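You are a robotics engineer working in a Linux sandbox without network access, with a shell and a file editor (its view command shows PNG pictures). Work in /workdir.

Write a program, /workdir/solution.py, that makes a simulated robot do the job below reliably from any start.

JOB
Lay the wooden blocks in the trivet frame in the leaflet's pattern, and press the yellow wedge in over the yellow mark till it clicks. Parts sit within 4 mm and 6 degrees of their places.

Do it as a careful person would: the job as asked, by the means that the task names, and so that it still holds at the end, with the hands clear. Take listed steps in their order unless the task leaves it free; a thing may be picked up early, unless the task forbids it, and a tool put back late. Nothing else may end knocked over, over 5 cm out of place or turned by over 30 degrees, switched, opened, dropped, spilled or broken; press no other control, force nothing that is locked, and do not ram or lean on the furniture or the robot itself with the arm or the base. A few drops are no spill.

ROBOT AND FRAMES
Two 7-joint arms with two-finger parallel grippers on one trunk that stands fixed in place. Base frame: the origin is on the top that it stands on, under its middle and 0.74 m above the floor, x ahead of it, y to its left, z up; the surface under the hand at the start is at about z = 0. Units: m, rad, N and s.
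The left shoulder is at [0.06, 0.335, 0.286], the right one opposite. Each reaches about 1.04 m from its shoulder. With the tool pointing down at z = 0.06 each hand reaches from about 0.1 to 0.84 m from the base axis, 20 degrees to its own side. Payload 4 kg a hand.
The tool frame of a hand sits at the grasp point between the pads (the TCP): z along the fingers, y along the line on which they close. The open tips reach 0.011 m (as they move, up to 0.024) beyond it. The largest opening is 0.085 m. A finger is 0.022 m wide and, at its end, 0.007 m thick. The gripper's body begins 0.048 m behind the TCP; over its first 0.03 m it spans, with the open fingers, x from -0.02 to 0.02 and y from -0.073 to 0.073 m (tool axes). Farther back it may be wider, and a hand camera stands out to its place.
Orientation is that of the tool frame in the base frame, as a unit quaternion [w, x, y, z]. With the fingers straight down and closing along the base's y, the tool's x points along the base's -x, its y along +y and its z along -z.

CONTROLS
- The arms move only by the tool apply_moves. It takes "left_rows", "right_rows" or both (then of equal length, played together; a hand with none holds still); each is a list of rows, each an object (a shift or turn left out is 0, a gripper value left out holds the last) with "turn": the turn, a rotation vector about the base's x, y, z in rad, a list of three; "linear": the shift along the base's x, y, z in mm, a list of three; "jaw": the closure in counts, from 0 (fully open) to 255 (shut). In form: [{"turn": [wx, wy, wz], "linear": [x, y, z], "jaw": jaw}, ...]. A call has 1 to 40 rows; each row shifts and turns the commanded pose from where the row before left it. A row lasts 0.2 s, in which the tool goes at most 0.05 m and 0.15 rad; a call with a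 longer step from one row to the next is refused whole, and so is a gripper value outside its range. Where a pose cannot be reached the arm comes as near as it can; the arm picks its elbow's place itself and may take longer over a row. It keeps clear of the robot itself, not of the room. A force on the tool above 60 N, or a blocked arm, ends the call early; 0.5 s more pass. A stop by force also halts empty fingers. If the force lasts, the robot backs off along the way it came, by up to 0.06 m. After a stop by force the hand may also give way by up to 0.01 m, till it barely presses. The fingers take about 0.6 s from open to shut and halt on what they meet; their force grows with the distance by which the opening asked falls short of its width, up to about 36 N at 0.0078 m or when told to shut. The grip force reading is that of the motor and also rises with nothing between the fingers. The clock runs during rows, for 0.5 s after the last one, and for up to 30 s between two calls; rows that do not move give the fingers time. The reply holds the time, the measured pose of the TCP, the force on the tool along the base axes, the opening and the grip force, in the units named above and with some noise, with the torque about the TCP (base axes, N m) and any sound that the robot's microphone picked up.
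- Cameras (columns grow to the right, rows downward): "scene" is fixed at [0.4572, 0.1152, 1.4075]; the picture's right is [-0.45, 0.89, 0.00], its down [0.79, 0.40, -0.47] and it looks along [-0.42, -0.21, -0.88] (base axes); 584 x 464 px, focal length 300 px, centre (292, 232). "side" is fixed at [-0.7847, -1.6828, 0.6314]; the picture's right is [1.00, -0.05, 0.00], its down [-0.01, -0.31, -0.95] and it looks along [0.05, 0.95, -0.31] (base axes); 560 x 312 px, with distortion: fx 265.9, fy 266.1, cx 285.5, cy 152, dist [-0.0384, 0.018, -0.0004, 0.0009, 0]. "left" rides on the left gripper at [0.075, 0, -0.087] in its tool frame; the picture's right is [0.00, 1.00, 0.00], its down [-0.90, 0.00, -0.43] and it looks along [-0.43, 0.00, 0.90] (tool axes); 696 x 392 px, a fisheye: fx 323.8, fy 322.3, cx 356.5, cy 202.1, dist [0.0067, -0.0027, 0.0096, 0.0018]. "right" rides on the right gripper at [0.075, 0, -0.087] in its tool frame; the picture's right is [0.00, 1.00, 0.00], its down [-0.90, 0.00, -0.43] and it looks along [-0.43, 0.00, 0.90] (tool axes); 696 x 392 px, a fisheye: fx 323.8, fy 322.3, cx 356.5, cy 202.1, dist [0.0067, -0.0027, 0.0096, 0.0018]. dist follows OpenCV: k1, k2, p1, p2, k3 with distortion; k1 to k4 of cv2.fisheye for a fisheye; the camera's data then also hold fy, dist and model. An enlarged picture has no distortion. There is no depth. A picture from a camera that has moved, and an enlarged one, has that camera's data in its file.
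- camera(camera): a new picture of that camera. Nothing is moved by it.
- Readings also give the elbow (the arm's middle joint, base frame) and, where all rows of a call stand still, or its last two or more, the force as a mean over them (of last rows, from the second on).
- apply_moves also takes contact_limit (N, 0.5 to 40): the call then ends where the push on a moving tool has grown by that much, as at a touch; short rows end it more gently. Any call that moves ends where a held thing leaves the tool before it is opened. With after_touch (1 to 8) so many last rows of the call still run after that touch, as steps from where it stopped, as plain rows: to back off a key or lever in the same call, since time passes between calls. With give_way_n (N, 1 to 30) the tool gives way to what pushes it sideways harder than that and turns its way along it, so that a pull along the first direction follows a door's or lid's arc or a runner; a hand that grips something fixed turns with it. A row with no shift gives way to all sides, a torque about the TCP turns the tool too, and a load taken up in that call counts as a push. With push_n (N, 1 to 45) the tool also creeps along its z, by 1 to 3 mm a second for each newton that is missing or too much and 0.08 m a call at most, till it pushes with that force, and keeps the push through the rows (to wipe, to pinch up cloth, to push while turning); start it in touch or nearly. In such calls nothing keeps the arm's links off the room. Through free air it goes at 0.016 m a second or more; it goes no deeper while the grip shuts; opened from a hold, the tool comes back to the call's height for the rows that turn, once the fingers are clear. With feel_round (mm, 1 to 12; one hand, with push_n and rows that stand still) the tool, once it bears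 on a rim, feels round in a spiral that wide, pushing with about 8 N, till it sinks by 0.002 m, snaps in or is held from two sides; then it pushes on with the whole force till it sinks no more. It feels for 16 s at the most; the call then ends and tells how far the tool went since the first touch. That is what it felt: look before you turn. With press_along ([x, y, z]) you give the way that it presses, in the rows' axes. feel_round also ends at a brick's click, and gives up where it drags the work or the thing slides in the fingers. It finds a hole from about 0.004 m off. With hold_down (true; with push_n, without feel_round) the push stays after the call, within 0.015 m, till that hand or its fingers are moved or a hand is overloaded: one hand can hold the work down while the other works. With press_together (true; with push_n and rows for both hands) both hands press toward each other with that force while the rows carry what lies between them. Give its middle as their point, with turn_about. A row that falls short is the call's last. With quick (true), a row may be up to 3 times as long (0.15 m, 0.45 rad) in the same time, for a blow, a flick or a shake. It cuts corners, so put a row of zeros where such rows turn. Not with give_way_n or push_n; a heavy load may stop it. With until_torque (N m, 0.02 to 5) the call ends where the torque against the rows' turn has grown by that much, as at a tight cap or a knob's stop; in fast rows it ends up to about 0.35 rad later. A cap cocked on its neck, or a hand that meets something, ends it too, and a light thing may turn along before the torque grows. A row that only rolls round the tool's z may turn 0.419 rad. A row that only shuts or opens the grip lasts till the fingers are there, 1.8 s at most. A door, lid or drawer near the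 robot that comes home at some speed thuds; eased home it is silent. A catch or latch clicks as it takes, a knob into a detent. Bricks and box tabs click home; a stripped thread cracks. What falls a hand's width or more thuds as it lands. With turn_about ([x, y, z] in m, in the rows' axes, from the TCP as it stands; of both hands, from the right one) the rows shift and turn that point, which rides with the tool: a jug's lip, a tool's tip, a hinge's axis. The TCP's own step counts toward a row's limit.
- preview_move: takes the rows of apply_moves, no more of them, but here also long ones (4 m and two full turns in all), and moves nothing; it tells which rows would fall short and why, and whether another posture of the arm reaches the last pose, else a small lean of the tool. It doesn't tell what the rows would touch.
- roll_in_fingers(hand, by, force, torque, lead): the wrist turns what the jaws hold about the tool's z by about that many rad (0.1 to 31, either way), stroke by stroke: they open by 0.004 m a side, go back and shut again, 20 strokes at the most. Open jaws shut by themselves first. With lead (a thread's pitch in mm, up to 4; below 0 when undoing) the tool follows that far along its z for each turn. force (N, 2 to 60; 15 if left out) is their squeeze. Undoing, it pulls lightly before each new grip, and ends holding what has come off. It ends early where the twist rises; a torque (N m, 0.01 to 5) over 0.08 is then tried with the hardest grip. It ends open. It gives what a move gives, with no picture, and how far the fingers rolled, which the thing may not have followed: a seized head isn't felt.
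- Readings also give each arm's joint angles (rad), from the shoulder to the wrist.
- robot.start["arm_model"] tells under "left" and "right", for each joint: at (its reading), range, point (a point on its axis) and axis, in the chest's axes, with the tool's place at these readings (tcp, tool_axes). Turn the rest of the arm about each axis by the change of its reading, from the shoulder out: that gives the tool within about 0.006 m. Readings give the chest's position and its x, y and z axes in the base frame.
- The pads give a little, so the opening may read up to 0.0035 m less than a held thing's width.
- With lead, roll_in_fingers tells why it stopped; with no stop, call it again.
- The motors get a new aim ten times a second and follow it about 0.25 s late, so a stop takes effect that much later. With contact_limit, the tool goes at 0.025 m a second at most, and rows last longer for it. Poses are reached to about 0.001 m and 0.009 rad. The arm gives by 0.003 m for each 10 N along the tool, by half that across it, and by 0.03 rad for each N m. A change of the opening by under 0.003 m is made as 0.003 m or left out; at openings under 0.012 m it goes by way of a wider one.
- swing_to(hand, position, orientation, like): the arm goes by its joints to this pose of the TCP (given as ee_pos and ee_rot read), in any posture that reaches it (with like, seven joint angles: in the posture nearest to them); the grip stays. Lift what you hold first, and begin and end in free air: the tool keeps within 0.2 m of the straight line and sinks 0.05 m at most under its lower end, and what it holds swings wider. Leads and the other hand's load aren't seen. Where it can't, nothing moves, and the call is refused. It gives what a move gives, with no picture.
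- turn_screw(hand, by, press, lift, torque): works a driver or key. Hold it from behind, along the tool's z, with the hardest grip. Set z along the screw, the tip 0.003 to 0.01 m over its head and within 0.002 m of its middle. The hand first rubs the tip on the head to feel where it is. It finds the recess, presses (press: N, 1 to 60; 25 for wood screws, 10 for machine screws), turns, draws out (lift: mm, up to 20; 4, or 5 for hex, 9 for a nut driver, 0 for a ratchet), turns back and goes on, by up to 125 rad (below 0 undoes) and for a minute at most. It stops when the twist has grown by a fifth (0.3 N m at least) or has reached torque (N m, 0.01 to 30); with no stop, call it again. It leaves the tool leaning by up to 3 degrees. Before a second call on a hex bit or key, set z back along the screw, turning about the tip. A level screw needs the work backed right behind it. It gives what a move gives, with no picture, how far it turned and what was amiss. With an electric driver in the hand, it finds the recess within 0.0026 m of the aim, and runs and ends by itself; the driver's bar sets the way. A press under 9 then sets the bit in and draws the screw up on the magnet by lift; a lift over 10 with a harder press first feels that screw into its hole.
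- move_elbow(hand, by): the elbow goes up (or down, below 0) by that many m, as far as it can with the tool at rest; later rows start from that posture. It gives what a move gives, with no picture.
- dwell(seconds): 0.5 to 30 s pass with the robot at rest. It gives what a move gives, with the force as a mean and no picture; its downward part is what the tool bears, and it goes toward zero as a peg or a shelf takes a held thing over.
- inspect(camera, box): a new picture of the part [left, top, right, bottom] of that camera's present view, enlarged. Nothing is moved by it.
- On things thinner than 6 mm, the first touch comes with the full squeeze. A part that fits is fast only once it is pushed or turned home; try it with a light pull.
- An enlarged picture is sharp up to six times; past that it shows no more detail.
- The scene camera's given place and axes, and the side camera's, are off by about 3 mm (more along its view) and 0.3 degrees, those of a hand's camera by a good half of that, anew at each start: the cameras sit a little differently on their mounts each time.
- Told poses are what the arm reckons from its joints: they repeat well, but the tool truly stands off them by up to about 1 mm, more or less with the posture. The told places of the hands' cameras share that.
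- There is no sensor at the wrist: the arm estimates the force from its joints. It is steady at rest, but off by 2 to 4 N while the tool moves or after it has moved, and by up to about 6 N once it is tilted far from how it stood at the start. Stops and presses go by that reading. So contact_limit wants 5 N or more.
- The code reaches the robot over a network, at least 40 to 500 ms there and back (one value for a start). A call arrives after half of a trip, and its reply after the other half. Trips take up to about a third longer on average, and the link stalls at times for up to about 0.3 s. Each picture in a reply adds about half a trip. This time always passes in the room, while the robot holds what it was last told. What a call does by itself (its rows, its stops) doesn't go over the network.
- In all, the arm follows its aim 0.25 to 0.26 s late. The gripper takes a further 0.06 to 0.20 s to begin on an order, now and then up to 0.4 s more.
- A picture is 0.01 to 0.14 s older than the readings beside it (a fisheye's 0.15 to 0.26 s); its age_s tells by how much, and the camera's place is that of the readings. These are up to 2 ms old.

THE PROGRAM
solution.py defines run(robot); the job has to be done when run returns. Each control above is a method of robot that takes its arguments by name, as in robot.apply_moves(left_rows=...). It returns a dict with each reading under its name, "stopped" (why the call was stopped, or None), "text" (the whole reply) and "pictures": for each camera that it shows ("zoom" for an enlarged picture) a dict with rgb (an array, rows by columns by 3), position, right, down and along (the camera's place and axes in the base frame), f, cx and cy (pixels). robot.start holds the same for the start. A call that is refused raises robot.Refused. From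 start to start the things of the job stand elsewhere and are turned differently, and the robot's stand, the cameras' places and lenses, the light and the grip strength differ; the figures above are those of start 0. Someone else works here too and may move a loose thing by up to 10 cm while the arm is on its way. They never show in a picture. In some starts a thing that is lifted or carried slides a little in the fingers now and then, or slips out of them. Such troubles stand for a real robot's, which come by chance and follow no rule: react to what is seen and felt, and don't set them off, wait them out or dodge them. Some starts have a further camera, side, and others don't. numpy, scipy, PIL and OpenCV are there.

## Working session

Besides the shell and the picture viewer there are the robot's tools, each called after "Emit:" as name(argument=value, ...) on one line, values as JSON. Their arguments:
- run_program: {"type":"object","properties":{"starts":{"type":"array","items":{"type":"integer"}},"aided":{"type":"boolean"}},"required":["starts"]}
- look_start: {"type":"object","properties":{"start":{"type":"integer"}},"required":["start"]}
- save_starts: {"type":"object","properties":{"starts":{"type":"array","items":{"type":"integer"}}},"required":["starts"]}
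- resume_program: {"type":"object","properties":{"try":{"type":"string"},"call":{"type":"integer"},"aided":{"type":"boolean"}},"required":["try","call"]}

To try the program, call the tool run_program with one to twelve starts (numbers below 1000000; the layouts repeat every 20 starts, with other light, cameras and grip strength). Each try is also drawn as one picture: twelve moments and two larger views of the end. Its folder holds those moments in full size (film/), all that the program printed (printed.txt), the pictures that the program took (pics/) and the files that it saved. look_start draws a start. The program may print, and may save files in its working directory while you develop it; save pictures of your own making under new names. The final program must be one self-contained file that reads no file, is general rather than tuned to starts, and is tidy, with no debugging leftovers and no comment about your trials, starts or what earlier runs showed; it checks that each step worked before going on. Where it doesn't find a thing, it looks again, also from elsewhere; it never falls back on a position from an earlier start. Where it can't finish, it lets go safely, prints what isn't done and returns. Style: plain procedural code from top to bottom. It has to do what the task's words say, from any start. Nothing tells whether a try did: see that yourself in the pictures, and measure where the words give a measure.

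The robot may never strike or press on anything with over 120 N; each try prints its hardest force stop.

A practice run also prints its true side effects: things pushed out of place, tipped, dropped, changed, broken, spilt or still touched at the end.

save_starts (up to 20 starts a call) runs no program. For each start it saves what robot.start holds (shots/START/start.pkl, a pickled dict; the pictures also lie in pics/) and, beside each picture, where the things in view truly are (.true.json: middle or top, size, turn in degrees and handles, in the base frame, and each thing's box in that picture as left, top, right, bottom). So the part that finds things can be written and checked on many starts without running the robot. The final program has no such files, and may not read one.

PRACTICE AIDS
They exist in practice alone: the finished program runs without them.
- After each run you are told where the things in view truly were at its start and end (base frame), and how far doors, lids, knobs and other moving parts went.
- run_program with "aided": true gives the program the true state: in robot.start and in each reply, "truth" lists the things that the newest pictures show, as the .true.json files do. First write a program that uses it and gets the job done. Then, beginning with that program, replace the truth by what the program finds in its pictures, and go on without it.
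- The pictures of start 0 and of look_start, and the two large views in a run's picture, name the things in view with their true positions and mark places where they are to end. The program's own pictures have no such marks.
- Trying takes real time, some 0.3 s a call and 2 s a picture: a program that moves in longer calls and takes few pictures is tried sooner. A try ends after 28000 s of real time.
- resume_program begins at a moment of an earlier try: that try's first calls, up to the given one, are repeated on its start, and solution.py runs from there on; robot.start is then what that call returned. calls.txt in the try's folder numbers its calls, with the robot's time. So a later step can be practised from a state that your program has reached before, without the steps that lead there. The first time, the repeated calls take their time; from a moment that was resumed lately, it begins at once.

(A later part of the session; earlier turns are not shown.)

```bash
cd /workdir && cat src/20_arms.py
```

```text
# ---------------------------------------------------------------- arms

def other(hand):
    return "right" if hand == "left" else "left"


def tool(job, hand):
    w, x, y, z = job["now"][hand + "_ee_rot"]
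    return pose(job["now"][hand + "_ee_pos"], Rotation.from_quat([x, y, z, w]).as_matrix())


def opening(job, hand):
    return job["now"][hand + "_width"]


def jaw_for(width):
    return int(round(np.interp(width, [0, 0.0151, 0.0315, 0.0451, 0.0653, 0.0852], [255, 210, 160, 120, 60, 0])))


def downward(place, facing, lean=(0, 0, 0)):
    """A tool pose with the fingers down and the camera on the side of this heading."""
    return pose(place, rot(lean) @ yawed(facing) @ np.diag([1.0, -1, -1]))


def from_shoulder(hand, T):
    return at(T, [0, 0, -WRIST]) - SHOULDER * [1, SIDE[hand], 1]


def joints(hand, T):
    """The joint angles that reach a tool pose with the elbow up."""
    wrist = from_shoulder(hand, T)
    elbow = np.arccos(np.clip((wrist @ wrist - UPPER_ARM ** 2 - FOREARM ** 2) / (2 * UPPER_ARM * FOREARM), -1, 1))
    lift = np.arccos(unit(wrist)[2]) - np.arctan2(FOREARM * np.sin(elbow), UPPER_ARM + FOREARM * np.cos(elbow))
    rest = (yawed(heading(wrist)) @ rot([0, lift + elbow, 0])).T @ T[:3, :3] @ yawed(np.pi)
    twist, bend, roll = heading(rest[:, 2]), np.arccos(np.clip(rest[2, 2], -1, 1)), heading(rest[2] * [-1, 1, 0])
    s = SIDE[hand]
    return np.array([-s * heading(wrist), lift, 0, elbow, s * twist, bend, s * roll])


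def in_reach(hand, T, slack=0.0):
    angles = joints(hand, T)
    return (np.all(abs(angles) < np.array([1.9, 1.6, 1, 2.44, 1.7, 1.9, 2.7]) + slack) and angles[3] > 0.55 - slack
            and np.hypot(*from_shoulder(hand, T)[:2]) > 0.15)


def part_box(part):
    return part["T"], HALF[part["kind"]]


def thing_boxes(job, but=None):
    """The parts and the frame, as last seen."""
    boxes = [part_box(part) for part in job["parts"] if part is not but]
    if job["frame"] is not None:
        (x, y), (inner_x, inner_y) = OUTSIDE, INSIDE
        boxes += laid_boxes(job, job["frame"])
        boxes += carried(job["frame"], [span((s * inner_x, s * x), (-y, y), (-WALL, WALL)) for s in (-1, 1)]
                         + [span((-x, x), (s * inner_y, s * y), (-WALL, WALL)) for s in (-1, 1)]
                         + [span((-x, x), (-y, y), (-WALL, 0))])
    return boxes


def room_gap(job, hand, T, width):
    """How far the hand stays from the mast, the arms' feet, the leaflet and the sides of the work space."""
    boxes = [(pose([x, y, 0], yawed(heading(T[:2, 3] - [x, y]))), np.array([radius, radius, height])) for x, y, radius, height in POSTS]
    return gap(carried(T, finger_boxes(width) + body_boxes()), boxes + job["leaflet"] + job["bounds"])


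def clearance(job, hand, T, width, but=None, alone=False):
    """How much room the hand has at a pose, beyond the margin that each of its parts needs."""
    things = thing_boxes(job, but)
    board = [span((-1, 1), (-1, 1), (-1, 0.01))]
    rest = [] if alone else carried(job["aim"][other(hand)], finger_boxes(opening(job, other(hand))) + body_boxes())
    fingers, body = carried(T, finger_boxes(width)), carried(T, body_boxes())
    return min(gap(fingers, things) - 0.002, gap(body, things + board) - 0.006,
               gap(fingers + body, rest) - 0.008, room_gap(job, hand, T, width) - 0.012)


def take_reply(job, reply, hand):
    """Keeps a reply's readings and the commanded pose. Tells whether the call ran to its end."""
    job["now"] = reply
    if reply["stopped"] or "out of reach" in reply["text"] or "sound" in reply["text"]: debug("reply", hand, reply["stopped"], [l for l in reply["text"].split("\n") if "reach" in l or "sound" in l])  # DEBUG
    done = not reply["stopped"] and "out of reach" not in reply["text"]
    if not done:
        job["aim"][hand] = tool(job, hand)
    return done


def move(job, hand, path, pace=0.035, jaw=None, still=0, **options):
    """Takes the tool through these poses. Tells whether it got there."""
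    rows = []
    for a, b in zip([job["aim"][hand], *path], path):
        shift, turn = b[:3, 3] - a[:3, 3], turn_between(a, b)
        count = int(max(norm(shift) / pace, norm(turn) / 0.14)) + 1
        rows += [dict(linear=(1000 * shift / count).tolist(), turn=(turn / count).tolist()) for _ in range(count)]
    rows += [dict(linear=[0, 0, 0]) for _ in range(still)]
    if jaw is not None:
        rows[0]["jaw"] = jaw
    job["aim"][hand] = path[-1]
    return all(take_reply(job, job["robot"].apply_moves(**{hand + "_rows": rows[i:i + 40]}, **options), hand)
               for i in range(0, len(rows), 40))


def set_jaw(job, hand, width):
    rows = [dict(jaw=jaw_for(width)), dict(linear=[0, 0, 0])]
    return take_reply(job, job["robot"].apply_moves(**{hand + "_rows": rows}), hand)


def lean_and_facing(T):
    axis = np.cross(-UP, T[:3, 2])
    lean = axis / (norm(axis) + 1e-9) * np.arctan2(norm(axis), -T[2, 2])
    return lean, heading(rot(-lean) @ T[:3, 0])


def free_path(hand, start, goal, rise, long_way):
    """Poses from start to goal that arch by rise and keep the wrist away from the shoulder."""
    (lean0, facing0), (lean1, facing1) = lean_and_facing(start), lean_and_facing(goal)
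    turn = wrap(facing1 - facing0)
    turn -= long_way * np.sign(turn) * 2 * np.pi
    least = min(np.hypot(*from_shoulder(hand, start)[:2]), np.hypot(*from_shoulder(hand, goal)[:2]), 0.28)
    count = int(max(norm(goal[:3, 3] - start[:3, 3]) / 0.03, np.hypot(turn, norm(lean1 - lean0)) / 0.13, rise / 0.01)) + 1
    path = []
    for s in np.linspace(0, 1, count + 1)[1:]:
        place = (1 - s) * start[:3, 3] + s * goal[:3, 3] + UP * rise * min(1, 4 * s, 4 - 4 * s)
        T = downward(place, facing0 + s * turn, (1 - s) * lean0 + s * lean1)
        out = from_shoulder(hand, T) * [1, 1, 0]
        path.append(shifted(T, unit(out) * max(0, least - norm(out))))
    return path


def travel(job, hand, goal, width=None):
    """Goes through free air to a pose, by the clearest of a few ways. Tells whether it got there."""
    start, held = job["aim"][hand], job["held"][hand]
    wide = max(opening(job, hand), width or 0)
    things = thing_boxes(job)
    best, best_room = None, -0.004
    for rise, long_way in itertools.product((0, 0.05, 0.12), (0, 1)):
        path = free_path(hand, start, goal, rise, long_way)
        rolls = [joints(hand, T)[6] for T in [start, *path]]
        if abs(np.diff(rolls)).max() < 2 and all(in_reach(hand, T, 0.2) for T in path):
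            room = min(clearance(job, hand, T, wide) for T in path)
            if held:
                room = min(room, gap([(T @ held["T"], HALF[held["kind"]]) for T in path], things) - 0.005)
            if room > best_room + 0.002:
                best, best_room = path, room
            if room > 0.003:
                break
    if best is None or not move(job, hand, best, 0.045, None if width is None else jaw_for(width), still=3):
        return False
    if norm(tool(job, hand)[:3, 3] - goal[:3, 3]) > 0.002:
        job["aim"][hand] = tool(job, hand)
        return move(job, hand, [goal], still=3)
    return True


def rest_pose(hand, height=0.44):
    return downward([0.36, 0.33 * SIDE[hand], height], -SIDE[hand] * np.pi / 2)


def straighten(job, hand, T):
    """Swings the arm into the elbow-up posture at this pose."""
    x, y, z, w = Rotation.from_matrix(T[:3, :3]).as_quat().tolist()
    reply = job["robot"].swing_to(hand=hand, position=T[:3, 3].tolist(), orientation=[w, x, y, z],
                                  like=joints(hand, T).tolist())
    job["aim"][hand] = T
    return take_reply(job, reply, hand)


def park(job, hand):
    """Takes a hand up and aside, out of the other's way."""
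    goal = rest_pose(hand)
    if norm(job["aim"][hand][:3, 3] - goal[:3, 3]) > 0.01 and not travel(job, hand, goal):
        move(job, hand, [shifted(job["aim"][hand], 0.08 * UP)])
        travel(job, hand, goal)
    if abs(np.array(job["now"][hand + "_joint angles"]) - joints(hand, job["aim"][hand])).max() > 0.5:
        straighten(job, hand, goal)


def look(job, hand, point=None, size=0.05):
    """A picture from a hand's camera; with a point, an enlarged one of that much round it."""
    if point is None:
        picture = job["robot"].camera(camera=hand)["pictures"][hand]
    else:
        lens = job["lens"][hand]
        camera = tool(job, hand) @ CAMERA
        middle = project(dict(lens, eye=camera[:3, 3], axes=camera[:3, :3]), point)
        reach = min(lens["f"] * size / norm(point - camera[:3, 3]), 190)
        middle = np.clip(middle, reach, np.array(lens["rgb"].shape[1::-1]) - reach)
        box = np.r_[middle - reach, middle + reach].astype(int).tolist()
        picture = job["robot"].inspect(camera=hand, box=box)["pictures"]["zoom"]
    debug_picture(job, hand, picture)  # DEBUG
    return dict(make_view(picture, opening(job, hand), job["offset"][hand]), name=hand)


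def get_ready(job):
    """Brings both arms into a known posture and measures where their cameras sit."""
    for hand in SIDE:
        job["aim"][hand] = tool(job, hand)
        move(job, hand, [pose([0.35, 0.25 * SIDE[hand], 0.35], job["aim"][hand][:3, :3])], jaw=0)
    for hand in SIDE:
        if not straighten(job, hand, rest_pose(hand, 0.35)):
            raise RuntimeError(f"the {hand} arm could not take its working posture")
        move(job, hand, [rest_pose(hand)], still=3)
        job["offset"][hand] = camera_offset(look(job, hand), opening(job, hand))


def sweep(job, stops, x, height):
    """Pictures of the table from above, taken with each hand at these distances from the middle."""
    views = []
    for hand in SIDE:
        park(job, other(hand))
        for y in stops:
            if travel(job, hand, downward([x, y * SIDE[hand], height], -SIDE[hand] * np.pi / 2),
                      None if job["held"][hand] else OPEN):
                views.append(look(job, hand))
    return views
```

```bash
cd /workdir && cat src/30_find.py
```

```text
# ---------------------------------------------------------------- finding things

PITCH = 0.002
GRID = np.stack(np.meshgrid(np.arange(0, 0.6, PITCH), np.arange(-0.7, 0.6, PITCH), 0.02, indexing="ij"), -1)[:, :, 0]
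REACHES = [0.006, 0.004, 0.003, 0.002, 0.0015, 0.001, 0.0008]
FREE, FLAT = [0.01, 0.01, 0.002, 0.3, 0.3, 0.3], [0.01, 0.01, 0.002, 1e-4, 1e-4, 0.3]
UPRIGHT = [0.02, 0.02, 0.02, 0.005, 0.005, 0.005]
TAPER = np.array([[-0.004, -0.011], [0.004, -0.011], [0.007, -0.004], [0.007, 0.011], [-0.007, 0.011], [-0.007, -0.004]])
WOODS = dict(maple=(0.1, 0.3), cherry=(0.68, -0.5), walnut=(0.22, -0.6))
PRINT_SCALE, EASEL_TILT = 0.447, np.radians(58)


def ring_edges(half, z, normals):
    """The four edges of a level rectangle; normals gives an edge's faces from its outward direction."""
    size = np.r_[half, 0]
    return [((out - np.cross(UP, out)) * size + z * UP, (out + np.cross(UP, out)) * size + z * UP, *normals(out))
            for out in np.array([[1, 0, 0], [0, 1, 0], [-1, 0, 0], [0, -1, 0]])]


def frame_edges():
    x, y = INSIDE - [MARK, 0]
    return (ring_edges(OUTSIDE, WALL, lambda out: (UP, out)) + ring_edges(OUTSIDE, -0.006, lambda out: (-UP, out))
            + ring_edges(INSIDE, WALL, lambda out: (UP, -out)) + ring_edges(INSIDE, 0, lambda out: (-out, -out))
            + [([x, -y, 0], [x, y, 0], UP, UP)])


SHAPE = dict(long=outline(box_edges(HALF["long"]), 0.003, 0.001), square=outline(box_edges(HALF["square"]), 0.003, 0.001),
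             wedge=outline(prism(2 * HALF["wedge"][0], TAPER), 0.003, 0.0005),
             frame=outline(frame_edges(), 0.005, 0.0005),
             panel=outline(ring_edges(PRINT_SCALE * OUTSIDE, 0, lambda out: (UP, -UP)), 0.003))


def tones(view, points):
    """The colours at these places as redness, yellowness and lightness, on a log scale."""
    return np.log(sample(view, project(view, points)) + 5) @ np.array([[1, 0, 0], [-1, 1, 1], [0, -1, 0]], np.float32)


def yellowness(colours):
    return colours[..., 1] - 1.2 * abs(colours[..., 0])


def board_grey(views):
    """A camera's rendering of the grey board, the commonest colour in the middle of the table."""
    middle = GRID[(abs(GRID[..., 0] - 0.33) < 0.11) & (abs(GRID[..., 1]) < 0.25)][::7]
    seen = np.vstack([tones(view, middle)[in_sight(view, middle)] for view in views])
    return np.median(seen[norm(seen[:, :2] - np.median(seen[:, :2], 0), axis=1) < 0.08], 0)


def colour_at(job, views, points):
    seen = np.vstack([tones(view, points)[in_sight(view, points)] - job["grey"][view["name"]] for view in views])
    return np.median(seen, 0) if len(seen) else np.zeros(3)


def table_map(job, views):
    """The table from above, each spot taken mainly from the views most nearly over it."""
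    total, weight = 0, 1e-9
    for view in views:
        inward = ndimage.distance_transform_edt(in_sight(view, GRID))
        slant = norm(GRID[..., :2] - view["eye"][:2], axis=2) / view["eye"][2]
        share = (np.minimum(inward / 15, 1) * np.exp(-10 * slant))[..., None]
        total, weight = total + share * (tones(view, GRID) - job["grey"][view["name"]]), weight + share
    return (total / weight).astype(np.float32)


def matches(image, half, angles, count):
    """Where a rectangle differs most from what lies on each of its sides: row, column and angle, the best first."""
    rows, columns = image.shape[:2]
    size, (long, short) = int(np.hypot(rows, columns)), np.round(half[:2] / PITCH).astype(int)
    scores, add_up = [], np.ones((1, 3))
    for angle in angles:
        M = cv2.getRotationMatrix2D((columns / 2, rows / 2), -float(angle), 1)
        M[:, 2] += (size - columns) / 2, (size - rows) / 2
        turned = cv2.warpAffine(image, M, (size, size))
        end, side = cv2.blur(turned, (2 * short - 3, 3)), cv2.blur(turned, (3, 2 * long - 3))
        steps = [cv2.transform((np.roll(strip, s * (far - 3), axis) - np.roll(strip, s * (far + 3), axis)) ** 2, add_up) ** 0.5
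                 for strip, far, axis in ((end, long, 0), (side, short, 1)) for s in (-1, 1)]
        mean, square = (cv2.blur(power, (2 * short - 3, 2 * long - 3)) for power in (turned, turned ** 2))
        score = 1 / sum(1 / (step + 0.01) for step in steps) / np.sqrt(abs(cv2.transform(square - mean ** 2, add_up)) + 0.01)
        scores.append(cv2.warpAffine(score, M, (columns, rows), flags=cv2.INTER_LINEAR | cv2.WARP_INVERSE_MAP))
    best, angle = np.max(scores, 0), np.radians(angles)[np.argmax(scores, 0)]
    peaks = sorted(np.argwhere(best == ndimage.maximum_filter(best, 15)), key=lambda peak: -best[tuple(peak)])
    return [(i, j, angle[i, j]) for i, j in peaks[:count]]


def guesses_on_table(image, kind, count):
    angles = np.arange(0, 90 if kind == "square" else 180, 10)
    return [pose(GRID[i, j], yawed(angle)) for i, j, angle in matches(image, HALF[kind], angles, count)]


def views_of(views, T, count=3):
    """The views that show a place best, all from one camera."""
    around = at(T, 0.015 * np.r_[np.eye(3), -np.eye(3)])
    showing = sorted((view for view in views if in_sight(view, around).mean() > 0.8),
                     key=lambda view: norm(view["eye"] - T[:3, 3]))
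    cameras = [[view for view in showing if view["name"] == hand][:count] for hand in SIDE]
    return max(cameras, key=lambda mine: sum(norm(view["eye"] - T[:3, 3]) ** -4 for view in mine[:2]))


def best_fit(views, kind, guesses, sigma, boxes=(), reaches=REACHES, **options):
    return max((fit(views, SHAPE[kind], T, reaches, sigma, boxes, **options) for T in guesses), key=lambda result: result[1])


def settle(views, kind, T, tries, boxes=()):
    """A part's pose near a guess: lying flat if that fits as well as any, else leaning or on its side."""
    rng, level = np.random.default_rng(0), pose(T[:3, 3], yawed(heading(T[:3, 0])))
    toward_eye = (views[0]["eye"] - T[:3, 3]) / (views[0]["eye"][2] - T[2, 3])
    shifts = [np.zeros(3), 0.008 * toward_eye - 0.008 * UP, 0.016 * toward_eye - 0.014 * UP, -0.009 * UP]
    rolls = [pose(axes=rot([k * np.pi / 2, 0, 0])) for k in range(4 if kind == "wedge" else 1)]
    flat, quality = best_fit(views, kind, [shifted(level, shift) @ roll for shift in shifts for roll in rolls], FLAT, boxes)
    if not 0.25 < quality < 0.78:
        return flat, quality
    guesses = [T, flat]
    for k in range(tries):
        side = rot(np.pi / 2 * np.eye(3)[k // 2 % 2]) if k % 2 and kind != "wedge" else np.eye(3)
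        turn = rot(rng.normal(size=3) * ([0.3, 0.1, 0.05] if kind == "wedge" else [0.25, 0.25, 0.15]))
        guesses.append(shifted(flat, rng.normal(size=3) * 0.003 + shifts[k // 4 % 2]) @ pose(axes=turn @ side))
    leaning, better = best_fit(views, kind, guesses, FREE, boxes)
    return (leaning, better - 0.05) if better - 0.05 > quality else (flat, quality)


def patch(T, half):
    """Points on the face of a box that looks up most."""
    axis = np.argmax(abs(T[2, :3]))
    spots = np.array(list(itertools.product(np.linspace(-0.6, 0.6, 5), repeat=2)))
    return at(T, np.insert(spots, axis, np.sign(T[2, axis]), 1) * half)


def slot_at(row, column, cells, wood):
    middle = [-INSIDE[0] + CELL * (column + cells / 2), INSIDE[1] - CELL * (row + 0.5), HALF["long"][2]]
    return dict(kind="long" if cells == 2 else "square", wood=wood, T=pose(middle), row=row, filled=False)


def read_panel(job, views, T):
    """The blocks' places in the order of laying, from the picture of the trivet from above. Empty if it is unclear."""
    def printed(x, y, half):
        return colour_at(job, views, patch(T @ pose([PRINT_SCALE * x, PRINT_SCALE * y, 0]), PRINT_SCALE * np.r_[half, 0]))

    cells = np.array([[printed(*slot_at(row, column, 1, None)["T"][:2, 3], [0.012, 0.012]) for column in range(COLUMNS)]
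                      for row in range(ROWS)])
    red, light = [(c - c.min()) / (np.ptp(c) + 1e-6) for c in (cells[..., 0], cells[..., 2])]
    woods = np.where(light > 0.7, "maple", np.where(red > 0.55, "cherry", "walnut"))
    spread = max(norm(cells[woods == wood] - np.median(cells[woods == wood], 0), axis=1).max() for wood in set(woods.flat))
    if len(set(woods.flat)) < 3 or spread > 0.3 * np.ptp(cells[..., 2]):
        return []
    if yellowness(printed(INSIDE[0] - MARK / 2, 0, [0.004, 0.05])) < yellowness(cells).max():
        return []
    slots = []
    for row in range(ROWS):
        column = 0
        while column < COLUMNS:
            size = 2 if column + 1 < COLUMNS and woods[row, column] == woods[row, column + 1] else 1
            slots.append(slot_at(row, column, size, str(woods[row, column])))
            column += size
    return slots + [dict(kind="wedge", wood="yellow", row=None, filled=False,
                         T=pose([INSIDE[0] - MARK / 2, 0, HALF["wedge"][2]], yawed(np.pi / 2)))]


def find_panels(views):
    """Poses of dark upright rectangles on the leaflet that stands behind the board, the clearest first."""
    slope = np.array([np.cos(EASEL_TILT), 0, np.sin(EASEL_TILT)])
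    axes = np.column_stack([[0, -1, 0], slope, np.cross([0, -1, 0], slope)])
    across, up = np.meshgrid(np.arange(-0.45, 0.45, PITCH), np.arange(-0.06, 0.3, PITCH), indexing="ij")
    found = []
    for view, foot in itertools.product(views, (0.49, 0.55)):
        sheet = at(pose([foot, 0, 0], axes), np.stack([across, up, 0 * up], -1))
        for i, j, _ in matches(tones(view, sheet) * in_sight(view, sheet)[..., None], PRINT_SCALE * OUTSIDE, [0], 4):
            T, quality = best_fit([view], "panel", [pose(sheet[i, j], axes)], UPRIGHT)
            if quality > 0.6 and in_sight(view, at(T, SHAPE["panel"]["points"])).all():
                found.append((quality, T))
    return [T for _, T in sorted(found, key=lambda result: -result[0])]


def read_leaflet(job, views):
    """Reads the pattern from close by and notes where the leaflet stands. Tells whether it could."""
    for guess in find_panels(views)[:4]:
        hand = "left" if guess[1, 3] > 0 else "right"
        park(job, other(hand))
        if travel(job, hand, downward(guess[:3, 3] + [-0.22, 0, 0.2], -SIDE[hand] * np.pi / 2)):
            view = look(job, hand, guess[:3, 3], 0.08)
            T, quality = best_fit([view], "panel", [guess], UPRIGHT)
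            job["slots"] = read_panel(job, [view], T) if quality > 0.6 else []
            if job["slots"]:
                job["leaflet"] = carried(T, [span((-0.39, 0.07), (-0.08, 0.27), (-0.2, 0))])
                return True
    return False


def laid_boxes(job, frame):
    return [(frame @ slot["T"], HALF[slot["kind"]]) for slot in job["slots"] if slot["filled"]]


def find_frame(job, views, bars):
    """Finds the frame from the yellow bar that is its mark."""
    guesses = [bar @ pose(axes=yawed(side * np.pi / 2)) @ pose([MARK / 2 - INSIDE[0], 0, 0]) for bar in bars for side in (1, -1)]
    best = 0.5
    for guess in guesses + [job["frame"]] * (job["frame"] is not None):
        near = views_of(views, guess, 4)
        T, _ = fit(near, SHAPE["frame"], guess, [0.01, 0.008], [0.02, 0.02, 0.001, 1e-4, 1e-4, 0.3], laid_boxes(job, guess))
        T, quality = best_fit(near, "frame", [T], [0.01, 0.01, 0.002, 0.003, 0.003, 0.3], laid_boxes(job, T))
        if quality > best:
            job["frame"], best = T, quality
    return best > 0.5


def misfit(part, slot):
    """How unlikely it is that a thing that was seen is the part for this place."""
    if part["kind"] != slot["kind"]:
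        return 100
    off = 0 if part["kind"] == "wedge" else norm((part["colour"] - WOODS[slot["wood"]]) / [0.15, 0.3])
    return off + 8 * max(0.8 - part["quality"], 0)


def find_things(job, views):
    """Finds the frame and the loose parts. Tells whether all that are still needed were there."""
    colours = table_map(job, views)
    around = cv2.medianBlur(np.clip(128 + 60 * colours[..., 2], 0, 255).astype(np.uint8), 51) / 60 - 128 / 60
    bars = guesses_on_table(np.dstack([np.clip(yellowness(colours), 0, 0.7)] * 3), "wedge", 4)
    if not find_frame(job, views, bars):
        return False
    contrast = colours * np.array([1.5, 1.5, 1], np.float32)
    guesses = [("wedge", T) for T in bars] + [(kind, T) for kind, count in (("long", 22), ("square", 40))
                                              for T in guesses_on_table(contrast, kind, count)]
    mark = carried(job["frame"], [span((INSIDE[0] - MARK, INSIDE[0]), (-INSIDE[1], INSIDE[1]), (-0.02, 0.02))])
    taken, seen = job["leaflet"] + laid_boxes(job, job["frame"]) + mark, []
    for kind, guess in guesses:
        near = views_of(views, guess)
        if not near or gap([(guess, np.full(3, 0.002))], taken) < 0:
            continue
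        red, yellow, light = colour = colour_at(job, near, patch(guess, 0.7 * HALF[kind]))
        if red < -0.13 or yellow < -0.1 or (yellowness(colour) > 0.4) != (kind == "wedge"):
            continue
        T, quality = settle(near, kind, guess, 8)
        light -= 0.8 * around[tuple(np.round((guess[:2, 3] - GRID[0, 0, :2]) / PITCH).astype(int))]
        seen.append(dict(kind=kind, T=T, quality=quality, colour=np.array([red, light])))
        if quality > 0.72:
            taken.append(part_box(seen[-1]))
    parts = []
    for part in sorted(seen, key=lambda part: -part["quality"] - 0.1 * (part["kind"] != "square")):
        if part["quality"] > 0.38 and gap([part_box(part)], [part_box(known) for known in parts]) > -0.006:
            parts.append(part)
    needs = [slot for slot in job["slots"] if not slot["filled"]]
    for held in filter(None, job["held"].values()):
        needs.pop([(slot["kind"], slot["wood"]) for slot in needs].index((held["kind"], held["wood"])))
    if not needs:
        job["parts"] = []
        return True
    cost = np.array([[misfit(part, slot) for part in parts] + [6] * len(needs) for slot in needs])
    job["parts"] = [dict(parts[j], wood=needs[i]["wood"]) for i, j in zip(*linear_sum_assignment(cost)) if j < len(parts)]
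    return len(job["parts"]) == len(needs)


def survey(job):
    """Looks over the table, from lower down and elsewhere while something is missing."""
    views = []
    for stops, x, height in (((0.46, 0.33, 0.19, 0.05), 0.31, 0.31), ((0.5, 0.39, 0.28, 0.17, 0.06), 0.37, 0.2),
                             ((0.23, 0.13, 0.03), 0.25, 0.2)):
        views += sweep(job, stops, x, height)
        for hand in SIDE:
            if hand not in job["grey"]:
                job["grey"][hand] = board_grey([view for view in views if view["name"] == hand])
        if (job["slots"] or read_leaflet(job, views)) and find_things(job, views):
            break
    if not job["slots"] or job["frame"] is None:
        raise RuntimeError("the leaflet's pattern or the frame was not found")
    job["level"] += [T[:3, 3] for T in [job["frame"]] + [part["T"] for part in job["parts"]]
                     if T[2, 2] > 0.99 and abs(T[2, 3] - job["frame"][2, 3] - 0.002) < 0.004]
    debug("survey", len(views), len(job["parts"]), job["frame"][:3, 3], parts=job["parts"], frame=job["frame"], slots=job["slots"])  # DEBUG
```

```bash
cd /workdir && cat src/40_handle.py src/50_lay.py
```

```text
# ---------------------------------------------------------------- picking up and putting down

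HOVER, SHORT = 0.05, 0.0125
LEANS = (0, 0.3, -0.3, 0.55, -0.55, 0.8, -0.8)


def symmetries(kind):
    """The turns that leave a part looking the same."""
    flips = [np.eye(3)] + [rot([np.pi, 0, 0])] * (kind != "wedge")
    return [pose(axes=yawed(k * np.pi / 2) @ flip) for k in range(0, 4, 1 if kind == "square" else 2) for flip in flips]


def backed(T, distance):
    return T @ pose([0, 0, -distance])


def grip_on(part, top, closing, depth, lean=0.0, along=0.0):
    """The tool pose and width for fingers that come from the part's top direction and shut along another."""
    half = HALF[part["kind"]]
    width, z = 2 * abs(closing) @ half, rot(lean * closing) @ -top
    tip = np.array([along, 0, 0]) - z * (abs(top) @ half - depth + 0.011 * np.sin(abs(lean))) / np.cos(lean)
    return part["T"] @ pose(tip - z * fingertip(width), np.column_stack([np.cross(closing, z), closing, z])), width


def grips(part):
    """The ways to take a part from above: tool pose, width and how awkward the hold is."""
    x, y, z = np.eye(3)
    if part["kind"] != "wedge":
        ways = [(s * top, closing, 0.014 if lean else 0.007, lean, 0) for top, closing in itertools.permutations((x, y, z), 2)
                for s in (1, -1) for lean in LEANS]
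    elif part["T"][2, 2] > 0.7:
        ways = [(z, y, 0.012 if lean else 0.005, lean, along) for lean in LEANS[:5] for along in (0, 0.025, -0.025)]
    else:
        ways = [(top, closing, depth, lean, along) for top, closing, depth in ((y, z, 0.011), (-y, z, 0.011), (-z, y, 0.015))
                for lean in LEANS[:3] for along in (0.042, -0.042) if part["T"][2, :3] @ top > 0.5]
    found = [(*grip_on(part, top, s * closing, depth, lean, along), abs(lean) + 4 * abs(along) + (part["kind"] != "wedge" and not top[2]))
             for top, closing, depth, lean, along in ways for s in (1, -1) if part["T"][2, :3] @ rot(lean * s * closing) @ top > 0.62]
    return sorted(found, key=lambda grip: grip[2])


def lowest(boxes):
    return min(T[2, 3] - abs(T[2, :3]) @ half for T, half in boxes)


def room_at(job, hand, part, T, width):
    """How far the fingers can open round a part that rests here; zero if the hand cannot get at it."""
    poses = [T, backed(T, HOVER), shifted(T, HOVER * UP)]
    if not all(in_reach(hand, P) for P in poses) or lowest(carried(T, finger_boxes(width))) < lowest([part_box(part)]) + 0.002:
        return 0
    for wide in width + np.array([0.018, 0.009, 0.005]):
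        if all(clearance(job, hand, P, w, part, alone=True) > 0 for P, w in ((T, wide), (T, width), (backed(T, 0.02), wide), (poses[1], wide))):
            return wide
    return 0


def ways_in(job, hand, slot, held):
    """The poses in the frame at which this hand can lay a part that it holds so."""
    ways = []
    for S in symmetries(slot["kind"]):
        T = slot["T"] @ S @ inv(held)
        half = HALF[slot["kind"]]
        reach, wide = (0, 0.02) if slot["kind"] == "wedge" else (half[0] + 2 * SHORT, 2 * half[0] + 0.006)
        stops = [(job["frame"] @ shifted(T, shift), width) for shift, width in
                 (([0, 0, 0], wide), ([SHORT, 0, HOVER], wide), ([reach, 0, 0], 0))]
        if T[2, 2] < -0.98 and abs(T[0, 1]) > 0.98 and all(in_reach(hand, P) and room_gap(job, hand, P, w) > 0.014 for P, w in stops):
            ways.append(slot["T"] @ S)
    return ways


def slot_for(job, part):
    return next(slot for slot in job["slots"] if not slot["filled"] and (slot["kind"], slot["wood"]) == (part["kind"], part["wood"]))


def best_grip(job, parts):
    """The easiest way to take one of these parts, best of all so that it can go straight into its slot."""
    best = dict(cost=np.inf)
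    for part, hand in itertools.product(parts, SIDE):
        for T, width, awkward in grips(part):
            cost = (2 * awkward + 0.1 * norm(turn_between(job["aim"][hand], T)) + 0.3 * norm(T[:3, 3] - job["aim"][hand][:3, 3])
                    + 0.5 * (hand != job["busy"]) + 2 * max(0.8 - part["quality"], 0))
            wide = cost < best["cost"] and room_at(job, hand, part, T, width)
            if wide:
                if part["kind"] == "wedge" and part["T"][2, 2] < 0.7:
                    held = inv(grip_on(part, UP, np.eye(3)[1], 0.005)[0]) @ part["T"]
                    direct = ways_in(job, other(hand), slot_for(job, part), held)
                else:
                    direct = ways_in(job, hand, slot_for(job, part), inv(T) @ part["T"])
                cost += 3 * (not direct) + 60 * (width + 0.018 - wide)
                if cost < best["cost"]:
                    best = dict(cost=cost, part=part, hand=hand, T=T, width=width, wide=wide, direct=bool(direct))
    return best if "part" in best else None


def use(job, hand):
    """Makes room for this hand."""
    park(job, other(hand))
    if abs(np.array(job["now"][hand + "_joint angles"]) - joints(hand, job["aim"][hand]))[2] > 0.6 and not job["held"][hand]:
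        park(job, hand)
    job["busy"] = hand


def examine(job, hand, part, above, wide):
    """Measures a part's pose from two close views, the last from the pose above it. Tells whether it is there."""
    steps = [(0.13, 0), (0.08, 0)] * (part["kind"] == "wedge") + [(0.05, 0), (0, 0.06), (0, -0.06), (-0.05, 0)]
    aside = [above @ pose([x, y, -0.01]) for x, y in steps]
    aside = [T for T in aside if in_reach(hand, T) and clearance(job, hand, T, OPEN) > 0.005]
    views = [look(job, hand, part["T"][:3, 3], HALF[part["kind"]][0] + 0.03)
             for T in aside[:1] + [above] if travel(job, hand, T, wide)]
    if not views:
        return False
    near = [part_box(each) for each in job["parts"] if each is not part and norm(each["T"][:3, 3] - part["T"][:3, 3]) < 0.1]
    T, quality = settle(views, part["kind"], part["T"], 32, near + laid_boxes(job, job["frame"]))
    debug("examine", part["kind"], part["wood"], hand, T[:3, 3], T[2, :3], quality, (T - part["T"])[:3, 3] * 1000, T=T, guess=part["T"])  # DEBUG
    if quality > 0.55:
        part.update(T=T, quality=quality)
    return quality > 0.55


def holds(job, hand):
    """Whether the fingers are still shut on their part; forgets the part if not."""
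    held = job["held"][hand]
    if held and not -0.005 < opening(job, hand) - held["width"] < 0.002:
        debug("lost", hand, opening(job, hand))  # DEBUG
        job["held"][hand] = None
    return job["held"][hand] is not None


def close_on(job, hand, part, T, width, wide):
    """Goes in on a part from just above and grips it. Backs out again if that fails."""
    if move(job, hand, [T], 0.01, jaw_for(wide), contact_limit=8) or norm((tool(job, hand) - T)[:3, 3]) < 0.002:
        set_jaw(job, hand, 0)
        held = inv(tool(job, hand)) @ part["T"]
        held[1, 3] = 0
        job["held"][hand] = dict(part, T=held, width=width)
        debug("grip", opening(job, hand), (tool(job, hand) - T)[:3, 3] * 1000)  # DEBUG
        if holds(job, hand):
            return True
        set_jaw(job, hand, wide)
    move(job, hand, [backed(T, HOVER)], 0.02)
    return False


def pick(job, parts):
    """Takes up one of these parts. Returns the hand that holds it, or None."""
    grip = best_grip(job, parts)
    for _ in range(3):
        if not grip:
            return None
        hand, part = grip["hand"], grip["part"]
        debug("plan", hand, part["kind"], part["wood"], grip["cost"], grip["direct"], grip["T"][:3, 2])  # DEBUG
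        use(job, hand)
        if not examine(job, hand, part, backed(grip["T"], HOVER), grip["wide"]):
            return None
        grip = best_grip(job, [part])
        if grip and grip["hand"] == hand:
            break
        grip = best_grip(job, parts)
    else:
        return None
    T = grip["T"]
    if not travel(job, hand, backed(T, HOVER), grip["wide"]) or not close_on(job, hand, part, T, grip["width"], grip["wide"]):
        return None
    job["parts"] = [each for each in job["parts"] if each is not part]
    move(job, hand, [shifted(T, 0.01 * UP)], 0.006) and move(job, hand, [shifted(T, HOVER * UP)], 0.02)
    return hand if holds(job, hand) else None


def see_held(job, hand, view):
    """Measures how the part sits in the fingers. Tells whether it was seen there."""
    held, axes = job["held"][hand], view["tool"][:3, :3]
    middle = pose([0, 0, fingertip(held["width"]) - 0.003])
    guesses = [view["tool"] @ shifted(middle, slide) @ pose(axes=rot([0, turn, 0])) @ inv(middle) @ held["T"]
               for slide, turn in (([0, 0, 0], 0), ([0.005, 0, 0], 0), ([-0.005, 0, 0], 0), ([0, 0, 0.003], 0),
                                   ([0, 0, 0], 0.2), ([0, 0, 0], -0.2))]
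    T, quality = best_fit([view], held["kind"], guesses, [0.001, 0.0003, 0.0005, 0.005, 0.03, 0.005], reaches=REACHES[1:], A=axes)
    debug("held", quality, (inv(view["tool"]) @ T - held["T"])[:3, 3] * 1000, np.degrees(turn_between(held["T"], inv(view["tool"]) @ T)), T=T)  # DEBUG
    if quality > 0.5:
        held["T"] = inv(view["tool"]) @ T
    return quality > 0.5


def let_go(job, hand, room):
    held = job["held"][hand]
    set_jaw(job, hand, held["width"] + room)
    job["held"][hand] = None
    return dict(held, T=tool(job, hand) @ held["T"])


def free_places(job, hand):
    """Tool poses that put the held part down on a free spot of the board, the most useful first."""
    held = job["held"][hand]
    level = np.array(job["level"])
    spots = {tuple(np.round((0.4 * (a + b) + 0.2 * level.mean(0))[:2] / 0.02)) for a in level for b in level}
    middle = np.array([0.36, job["frame"][1, 3] / 2])
    up = -held["T"][2, :3]
    flat = up[2] > 0.62 or (up[2] < -0.62 and held["kind"] != "wedge")
    axis = 2 if flat else np.argmax(abs(up))
    resting = np.eye(3)[np.roll([0, 1, 2], 2 - axis)] * [[1], [np.sign(up[axis])], [np.sign(up[axis])]]
    height = job["frame"][2, 3] - 0.009 + HALF[held["kind"]][axis]
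    things, second_best = thing_boxes(job), []
    for spot in sorted(0.02 * np.array(list(spots)), key=lambda spot: norm(spot - middle)):
        for angle in np.arange(8) * np.pi / 4:
            part = dict(held, T=pose([*spot, height], yawed(angle) @ resting))
            T = part["T"] @ inv(held["T"])
            if gap([part_box(part)], things) > 0.025 and room_at(job, hand, part, T, held["width"]):
                grip = best_grip(job, [part])
                if grip and (grip["direct"] or not flat):
                    return [T] + second_best
                second_best.append(T)
        if len(second_best) > 20:
            break
    return second_best


def put_aside(job, hand):
    """Sets the held part down flat on the board, where it can be taken up in a better way."""
    for T in free_places(job, hand)[:4]:
        if travel(job, hand, shifted(T, HOVER * UP)) and holds(job, hand):
            place = T @ job["held"][hand]["T"]
            see_held(job, hand, look(job, hand))
            T = place @ inv(job["held"][hand]["T"])
            move(job, hand, [shifted(T, 0.01 * UP)], 0.01, contact_limit=8) and move(job, hand, [shifted(T, -0.002 * UP)], 0.003, contact_limit=6)
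            job["parts"].append(let_go(job, hand, 0.012))
            debug("aside", job["parts"][-1]["T"][:3, 3])  # DEBUG
            return move(job, hand, [backed(job["aim"][hand], HOVER)], 0.015)
    return False


def hand_over(job, giver):
    """Turns the wedge a quarter round its length by passing it to the other hand. Returns the hand that has it."""
    taker, held = other(giver), job["held"][giver]
    x, y, z = np.eye(3)
    lying = abs(held["T"][1, 2]) > 0.7
    top, closing, depth = (z, y, 0.005) if lying else (y, z, 0.011)
    along = -0.02 * np.sign(inv(held["T"])[0, 3])
    toward_giver, toward_taker = unit([0, SIDE[giver], 1]), unit([0, SIDE[taker], 1])
    back = -np.sign(held["T"][2, :3] @ closing) * closing
    axes = (np.column_stack([np.cross(toward_giver, toward_taker), toward_giver, toward_taker])
            @ np.array([np.cross(back, top), back, top]))
    for place, s in itertools.product(([0.38, 0, 0.085], [0.38, 0.08, 0.085], [0.38, -0.08, 0.085], [0.32, 0, 0.1]), (1, -1)):
        part = dict(held, T=pose(place, axes))
        offer, (T, width) = part["T"] @ inv(held["T"]), grip_on(part, top, s * closing, depth, 0, along)
        if all(in_reach(hand, P) and in_reach(hand, backed(P, 0.07)) and clearance(job, hand, P, 0.04, alone=True) > 0
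               for hand, P in ((giver, offer), (taker, T))) and (T[:3, 0] @ part["T"][:3, 0]) * along > 0:
            break
    else:
        return giver
    if not (travel(job, giver, offer) and holds(job, giver) and travel(job, taker, backed(T, HOVER), width + 0.02)):
        return giver
    guess = tool(job, giver) @ held["T"]
    fingers = carried(tool(job, giver), finger_boxes(held["width"]), 0.002)
    views = [look(job, taker)]
    part["T"], quality = best_fit(views, "wedge", [guess], [0.002] * 3 + [0.02, 0.1, 0.1], fingers)
    debug("offer", quality, (part["T"] - guess)[:3, 3] * 1000, np.degrees(turn_between(guess, part["T"])), T=part["T"])  # DEBUG
    T, width = grip_on(part, top, s * closing, depth, 0, along)
    if quality < 0.5 or not (move(job, taker, [backed(T, HOVER / 2)], 0.015) and close_on(job, taker, part, T, width, width + 0.02)):
        park(job, taker)
        return giver
    let_go(job, giver, 0.014)
    move(job, giver, [backed(job["aim"][giver], 0.07)], 0.015)
    use(job, taker)
    return taker


# ---------------------------------------------------------------- laying

def see_frame(job, view, boxes):
    """Measures the frame's pose anew from close by. Tells whether it is where it was thought to be."""
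    T, quality = best_fit([view], "frame", [job["frame"]], [0.005, 0.005, 0.0005, 0.003, 0.003, 0.1],
                          boxes + laid_boxes(job, job["frame"]))
    debug("frame", quality, (T - job["frame"])[:3, 3] * 1000, np.degrees(turn_between(job["frame"], T)), T=T)  # DEBUG
    if quality > 0.5:
        job["frame"] = T
    return quality > 0.5


def set_in(job, hand, slot):
    """Sets the held part down in the frame, a block a finger's thickness short of its place. Tells whether it did."""
    held, is_wedge = job["held"][hand], slot["kind"] == "wedge"
    short, aside = (0, 0) if is_wedge else (SHORT, -0.004)
    ways = ways_in(job, hand, slot, held["T"])
    place = min(ways, key=lambda P: abs(joints(hand, job["frame"] @ P @ inv(held["T"]))[6] - job["now"][hand + "_joint angles"][6]))

    def tool_at(y, z):
        return job["frame"] @ shifted(place, [short, y, z]) @ inv(held["T"])

    if not (travel(job, hand, tool_at(aside, HOVER)) and holds(job, hand)):
        return False
    view = look(job, hand)
    if not see_held(job, hand, view) or not see_frame(job, view, [(view["tool"] @ held["T"], HALF[held["kind"]] + 0.001)]):
        return False
    depth = (job["frame"] @ place)[2, 3] + HALF[held["kind"]][2] - lowest(carried(tool_at(0, 0), finger_boxes(held["width"])))
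    low = depth + 0.0005 if is_wedge else max(0.001, depth - 0.006)
    if is_wedge:
        stops = [(0, low)]
    elif slot["row"] < ROWS - 1:
        stops = [(aside, low), (0.0005, low)]
    else:
        stops = [(aside, WALL + 0.002), (0.0015, WALL + 0.002), (0, WALL + 0.002), (0, low)]
    down = move(job, hand, [tool_at(aside, 0.028)], 0.015, still=1) and move(job, hand, [tool_at(*stop) for stop in stops], 0.004, still=1, contact_limit=7)
    left = (tool(job, hand) - tool_at(*stops[-1]))[:3, 3]
    debug("down", depth * 1000, down, left @ job["frame"][:3, :3] * 1000)  # DEBUG
    if not holds(job, hand):
        return False
    if norm(left) > 0.003:
        move(job, hand, [tool_at(aside, HOVER)], 0.015)
        return False
    let_go(job, hand, 0.006)
    return move(job, hand, [shifted(job["aim"][hand], (depth + 0.007) * UP)], 0.01)


def fingertips_at(job, hand, point, across):
    """The tool pose, turned least from the present one, with the shut tips at a point of the frame and shutting along a way."""
    poses = [job["frame"] @ downward(point + fingertip(0) * UP, heading(across) + s * np.pi / 2) for s in (1, -1)]
    return min(poses, key=lambda T: norm(turn_between(job["aim"][hand], T)) + 10 * (not in_reach(hand, T, 0.1)))


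def push(job, hand, end, way, distance):
    """Slides a part with the side of the shut fingers, which begin that far before the point where they end."""
    T = fingertips_at(job, hand, end - FINGER * way - 0.005 * UP, way)
    way = job["frame"][:3, :3] @ way
    start = shifted(T, -(distance + 0.005) * way)
    if not in_reach(hand, start, 0.1) or room_gap(job, hand, start, 0) < 0.008:
        return False
    if opening(job, hand) > 0.005:
        move(job, hand, [shifted(start, 0.018 * UP)], 0.02, 255, still=3)
    else:
        travel(job, hand, shifted(start, 0.018 * UP))
    done = move(job, hand, [start, T], 0.004, still=1, contact_limit=8)
    debug("push", done, (tool(job, hand) - T)[:3, 3] @ job["frame"][:3, :3] * 1000, opening(job, hand))  # DEBUG
    clear = shifted(job["aim"][hand], -0.002 * way)
    return move(job, hand, [clear, shifted(clear, 0.015 * UP)], 0.008) and done


def see_slot(job, hand, slot):
    """The pose, in the frame, of the part at a slot as seen from above it; None if it is not there."""
    above = fingertips_at(job, hand, slot["T"][:3, 3] + [0, 0, 0.011 + HOVER], np.eye(3)[0])
    travel(job, hand, above)
    view, half = look(job, hand), HALF[slot["kind"]]
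    if not see_frame(job, view, [(job["frame"] @ slot["T"], half + 0.002)]):
        return None
    others = [(job["frame"] @ each["T"], HALF[each["kind"]] - 0.001) for each in job["slots"] if each["filled"] and each is not slot]
    shifts = [[0, 0, 0], [0, 0, 0.006]] + [[0.006, 0, 0], [SHORT, 0, 0], [SHORT, 0, 0.005]] * (slot["kind"] != "wedge")
    T, quality = best_fit([view], slot["kind"], [job["frame"] @ shifted(slot["T"], shift) for shift in shifts],
                          [0.003, 0.003, 0.0003, 0.02, 0.02, 0.1], others, REACHES[2:])
    T = inv(job["frame"]) @ T
    debug("slot", quality, (T - slot["T"])[:3, 3] * 1000, np.degrees(turn_between(slot["T"], T)), T=job["frame"] @ T)  # DEBUG
    return T if quality > 0.5 else None


def bring_home(job, hand, slot):
    """Pushes a block along its row into its place and corrects it till it is seen there."""
    x, y, z = np.eye(3)
    half, middle = HALF[slot["kind"]], slot["T"][:3, 3]
    push(job, hand, middle + half * (x + z), -x, SHORT)
    for _ in range(4):
        T = see_slot(job, hand, slot)
        if T is None:
            return False
        off, turn = T[:3, 3] - middle, turn_between(slot["T"], T)
        if abs(off).max() < 0.0025 and norm(turn) < np.radians(3.5):
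            return True
        if off[2] > 0.003:
            return False
        if off[0] > 0.002:
            push(job, hand, middle + half * (x + z) + off * y, -x, off[0] + 0.002)
        else:
            push(job, hand, middle + half * (z - y), y, max(-off[1], 0) + 0.003)
    return False


def press_wedge(job, hand, slot):
    """Presses the wedge down till it clicks."""
    set_jaw(job, hand, 0)
    T = see_slot(job, hand, slot)
    if T is None:
        return False
    top = fingertips_at(job, hand, slot["T"][:3, 3] + [0.002, 0, HALF["wedge"][2]], np.eye(3)[0])
    travel(job, hand, shifted(top, 0.012 * UP))
    for k in range(24):  # DEBUG
        move(job, hand, [shifted(job["aim"][hand], -0.001 * UP)], 0.001, still=2)  # DEBUG
        debug("press", (tool(job, hand) - top)[2, 3] * 1000, job["now"][hand + "_contact_force"])  # DEBUG
        if abs(job["now"][hand + "_contact_force"][2]) > 35: break  # DEBUG
    move(job, hand, [shifted(top, 0.02 * UP)], 0.004)
    see_slot(job, hand, slot)
    return True


def next_to_take(job, slot):
    """The parts that suit a slot or, where none of them can be got at, those that lie in the way."""
    suited = [part for part in job["parts"] if slot_for(job, part) is slot]
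    if not suited or best_grip(job, suited):
        return suited
    for reach in (0.08, 0.12, 0.17):
        near = [part for part in job["parts"] if 0 < min(norm((part["T"] - each["T"])[:3, 3]) for each in suited) < reach]
        if best_grip(job, near):
            return near
    return []


def fill(job, slot):
    """Gets the right part into a slot, whatever happens on the way."""
    for attempt in range(10):
        hand = next((hand for hand in SIDE if holds(job, hand)), None)
        if not hand:
            hand = pick(job, next_to_take(job, slot))
        if not hand:
            survey(job)
            continue
        if job["held"][hand]["kind"] == slot["kind"] == "wedge" and job["held"][hand]["T"][2, 2] > -0.5:
            hand = hand_over(job, hand)
        if not holds(job, hand):
            survey(job)
        elif slot_for(job, job["held"][hand]) is not slot or not ways_in(job, hand, slot, job["held"][hand]["T"]):
            put_aside(job, hand)
        elif set_in(job, hand, slot) and (press_wedge if slot["kind"] == "wedge" else bring_home)(job, hand, slot):
            slot["filled"] = True
            return True
        else:
            raise RuntimeError("laying failed")  # DEBUG
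            survey(job)
    return False


def run(robot):
    job = dict(robot=robot, now=robot.start, lens=robot.start["pictures"], aim={}, busy=None, held=dict.fromkeys(SIDE),
               offset={hand: np.zeros(3) for hand in SIDE}, grey={}, slots=[], parts=[], frame=None, level=[], leaflet=[],
               bounds=[span((-1, 1), (0.5, 1), (0, 1))])
    debug_start(job)  # DEBUG
    try:
        get_ready(job)
        survey(job)
        job["bounds"] = [span((-1, 1), (max([0.5] + [part["T"][1, 3] + 0.2 for part in job["parts"]]), 1), (0, 1))]
        for slot in job["slots"]:
            if not fill(job, slot):
                raise RuntimeError(f"the {slot['wood']} {slot['kind']} could not be laid")
    except (RuntimeError, robot.Refused) as trouble:
        print("Not finished:", trouble)
    for hand in SIDE:
        park(job, hand)
    debug_end(job)  # DEBUG
```

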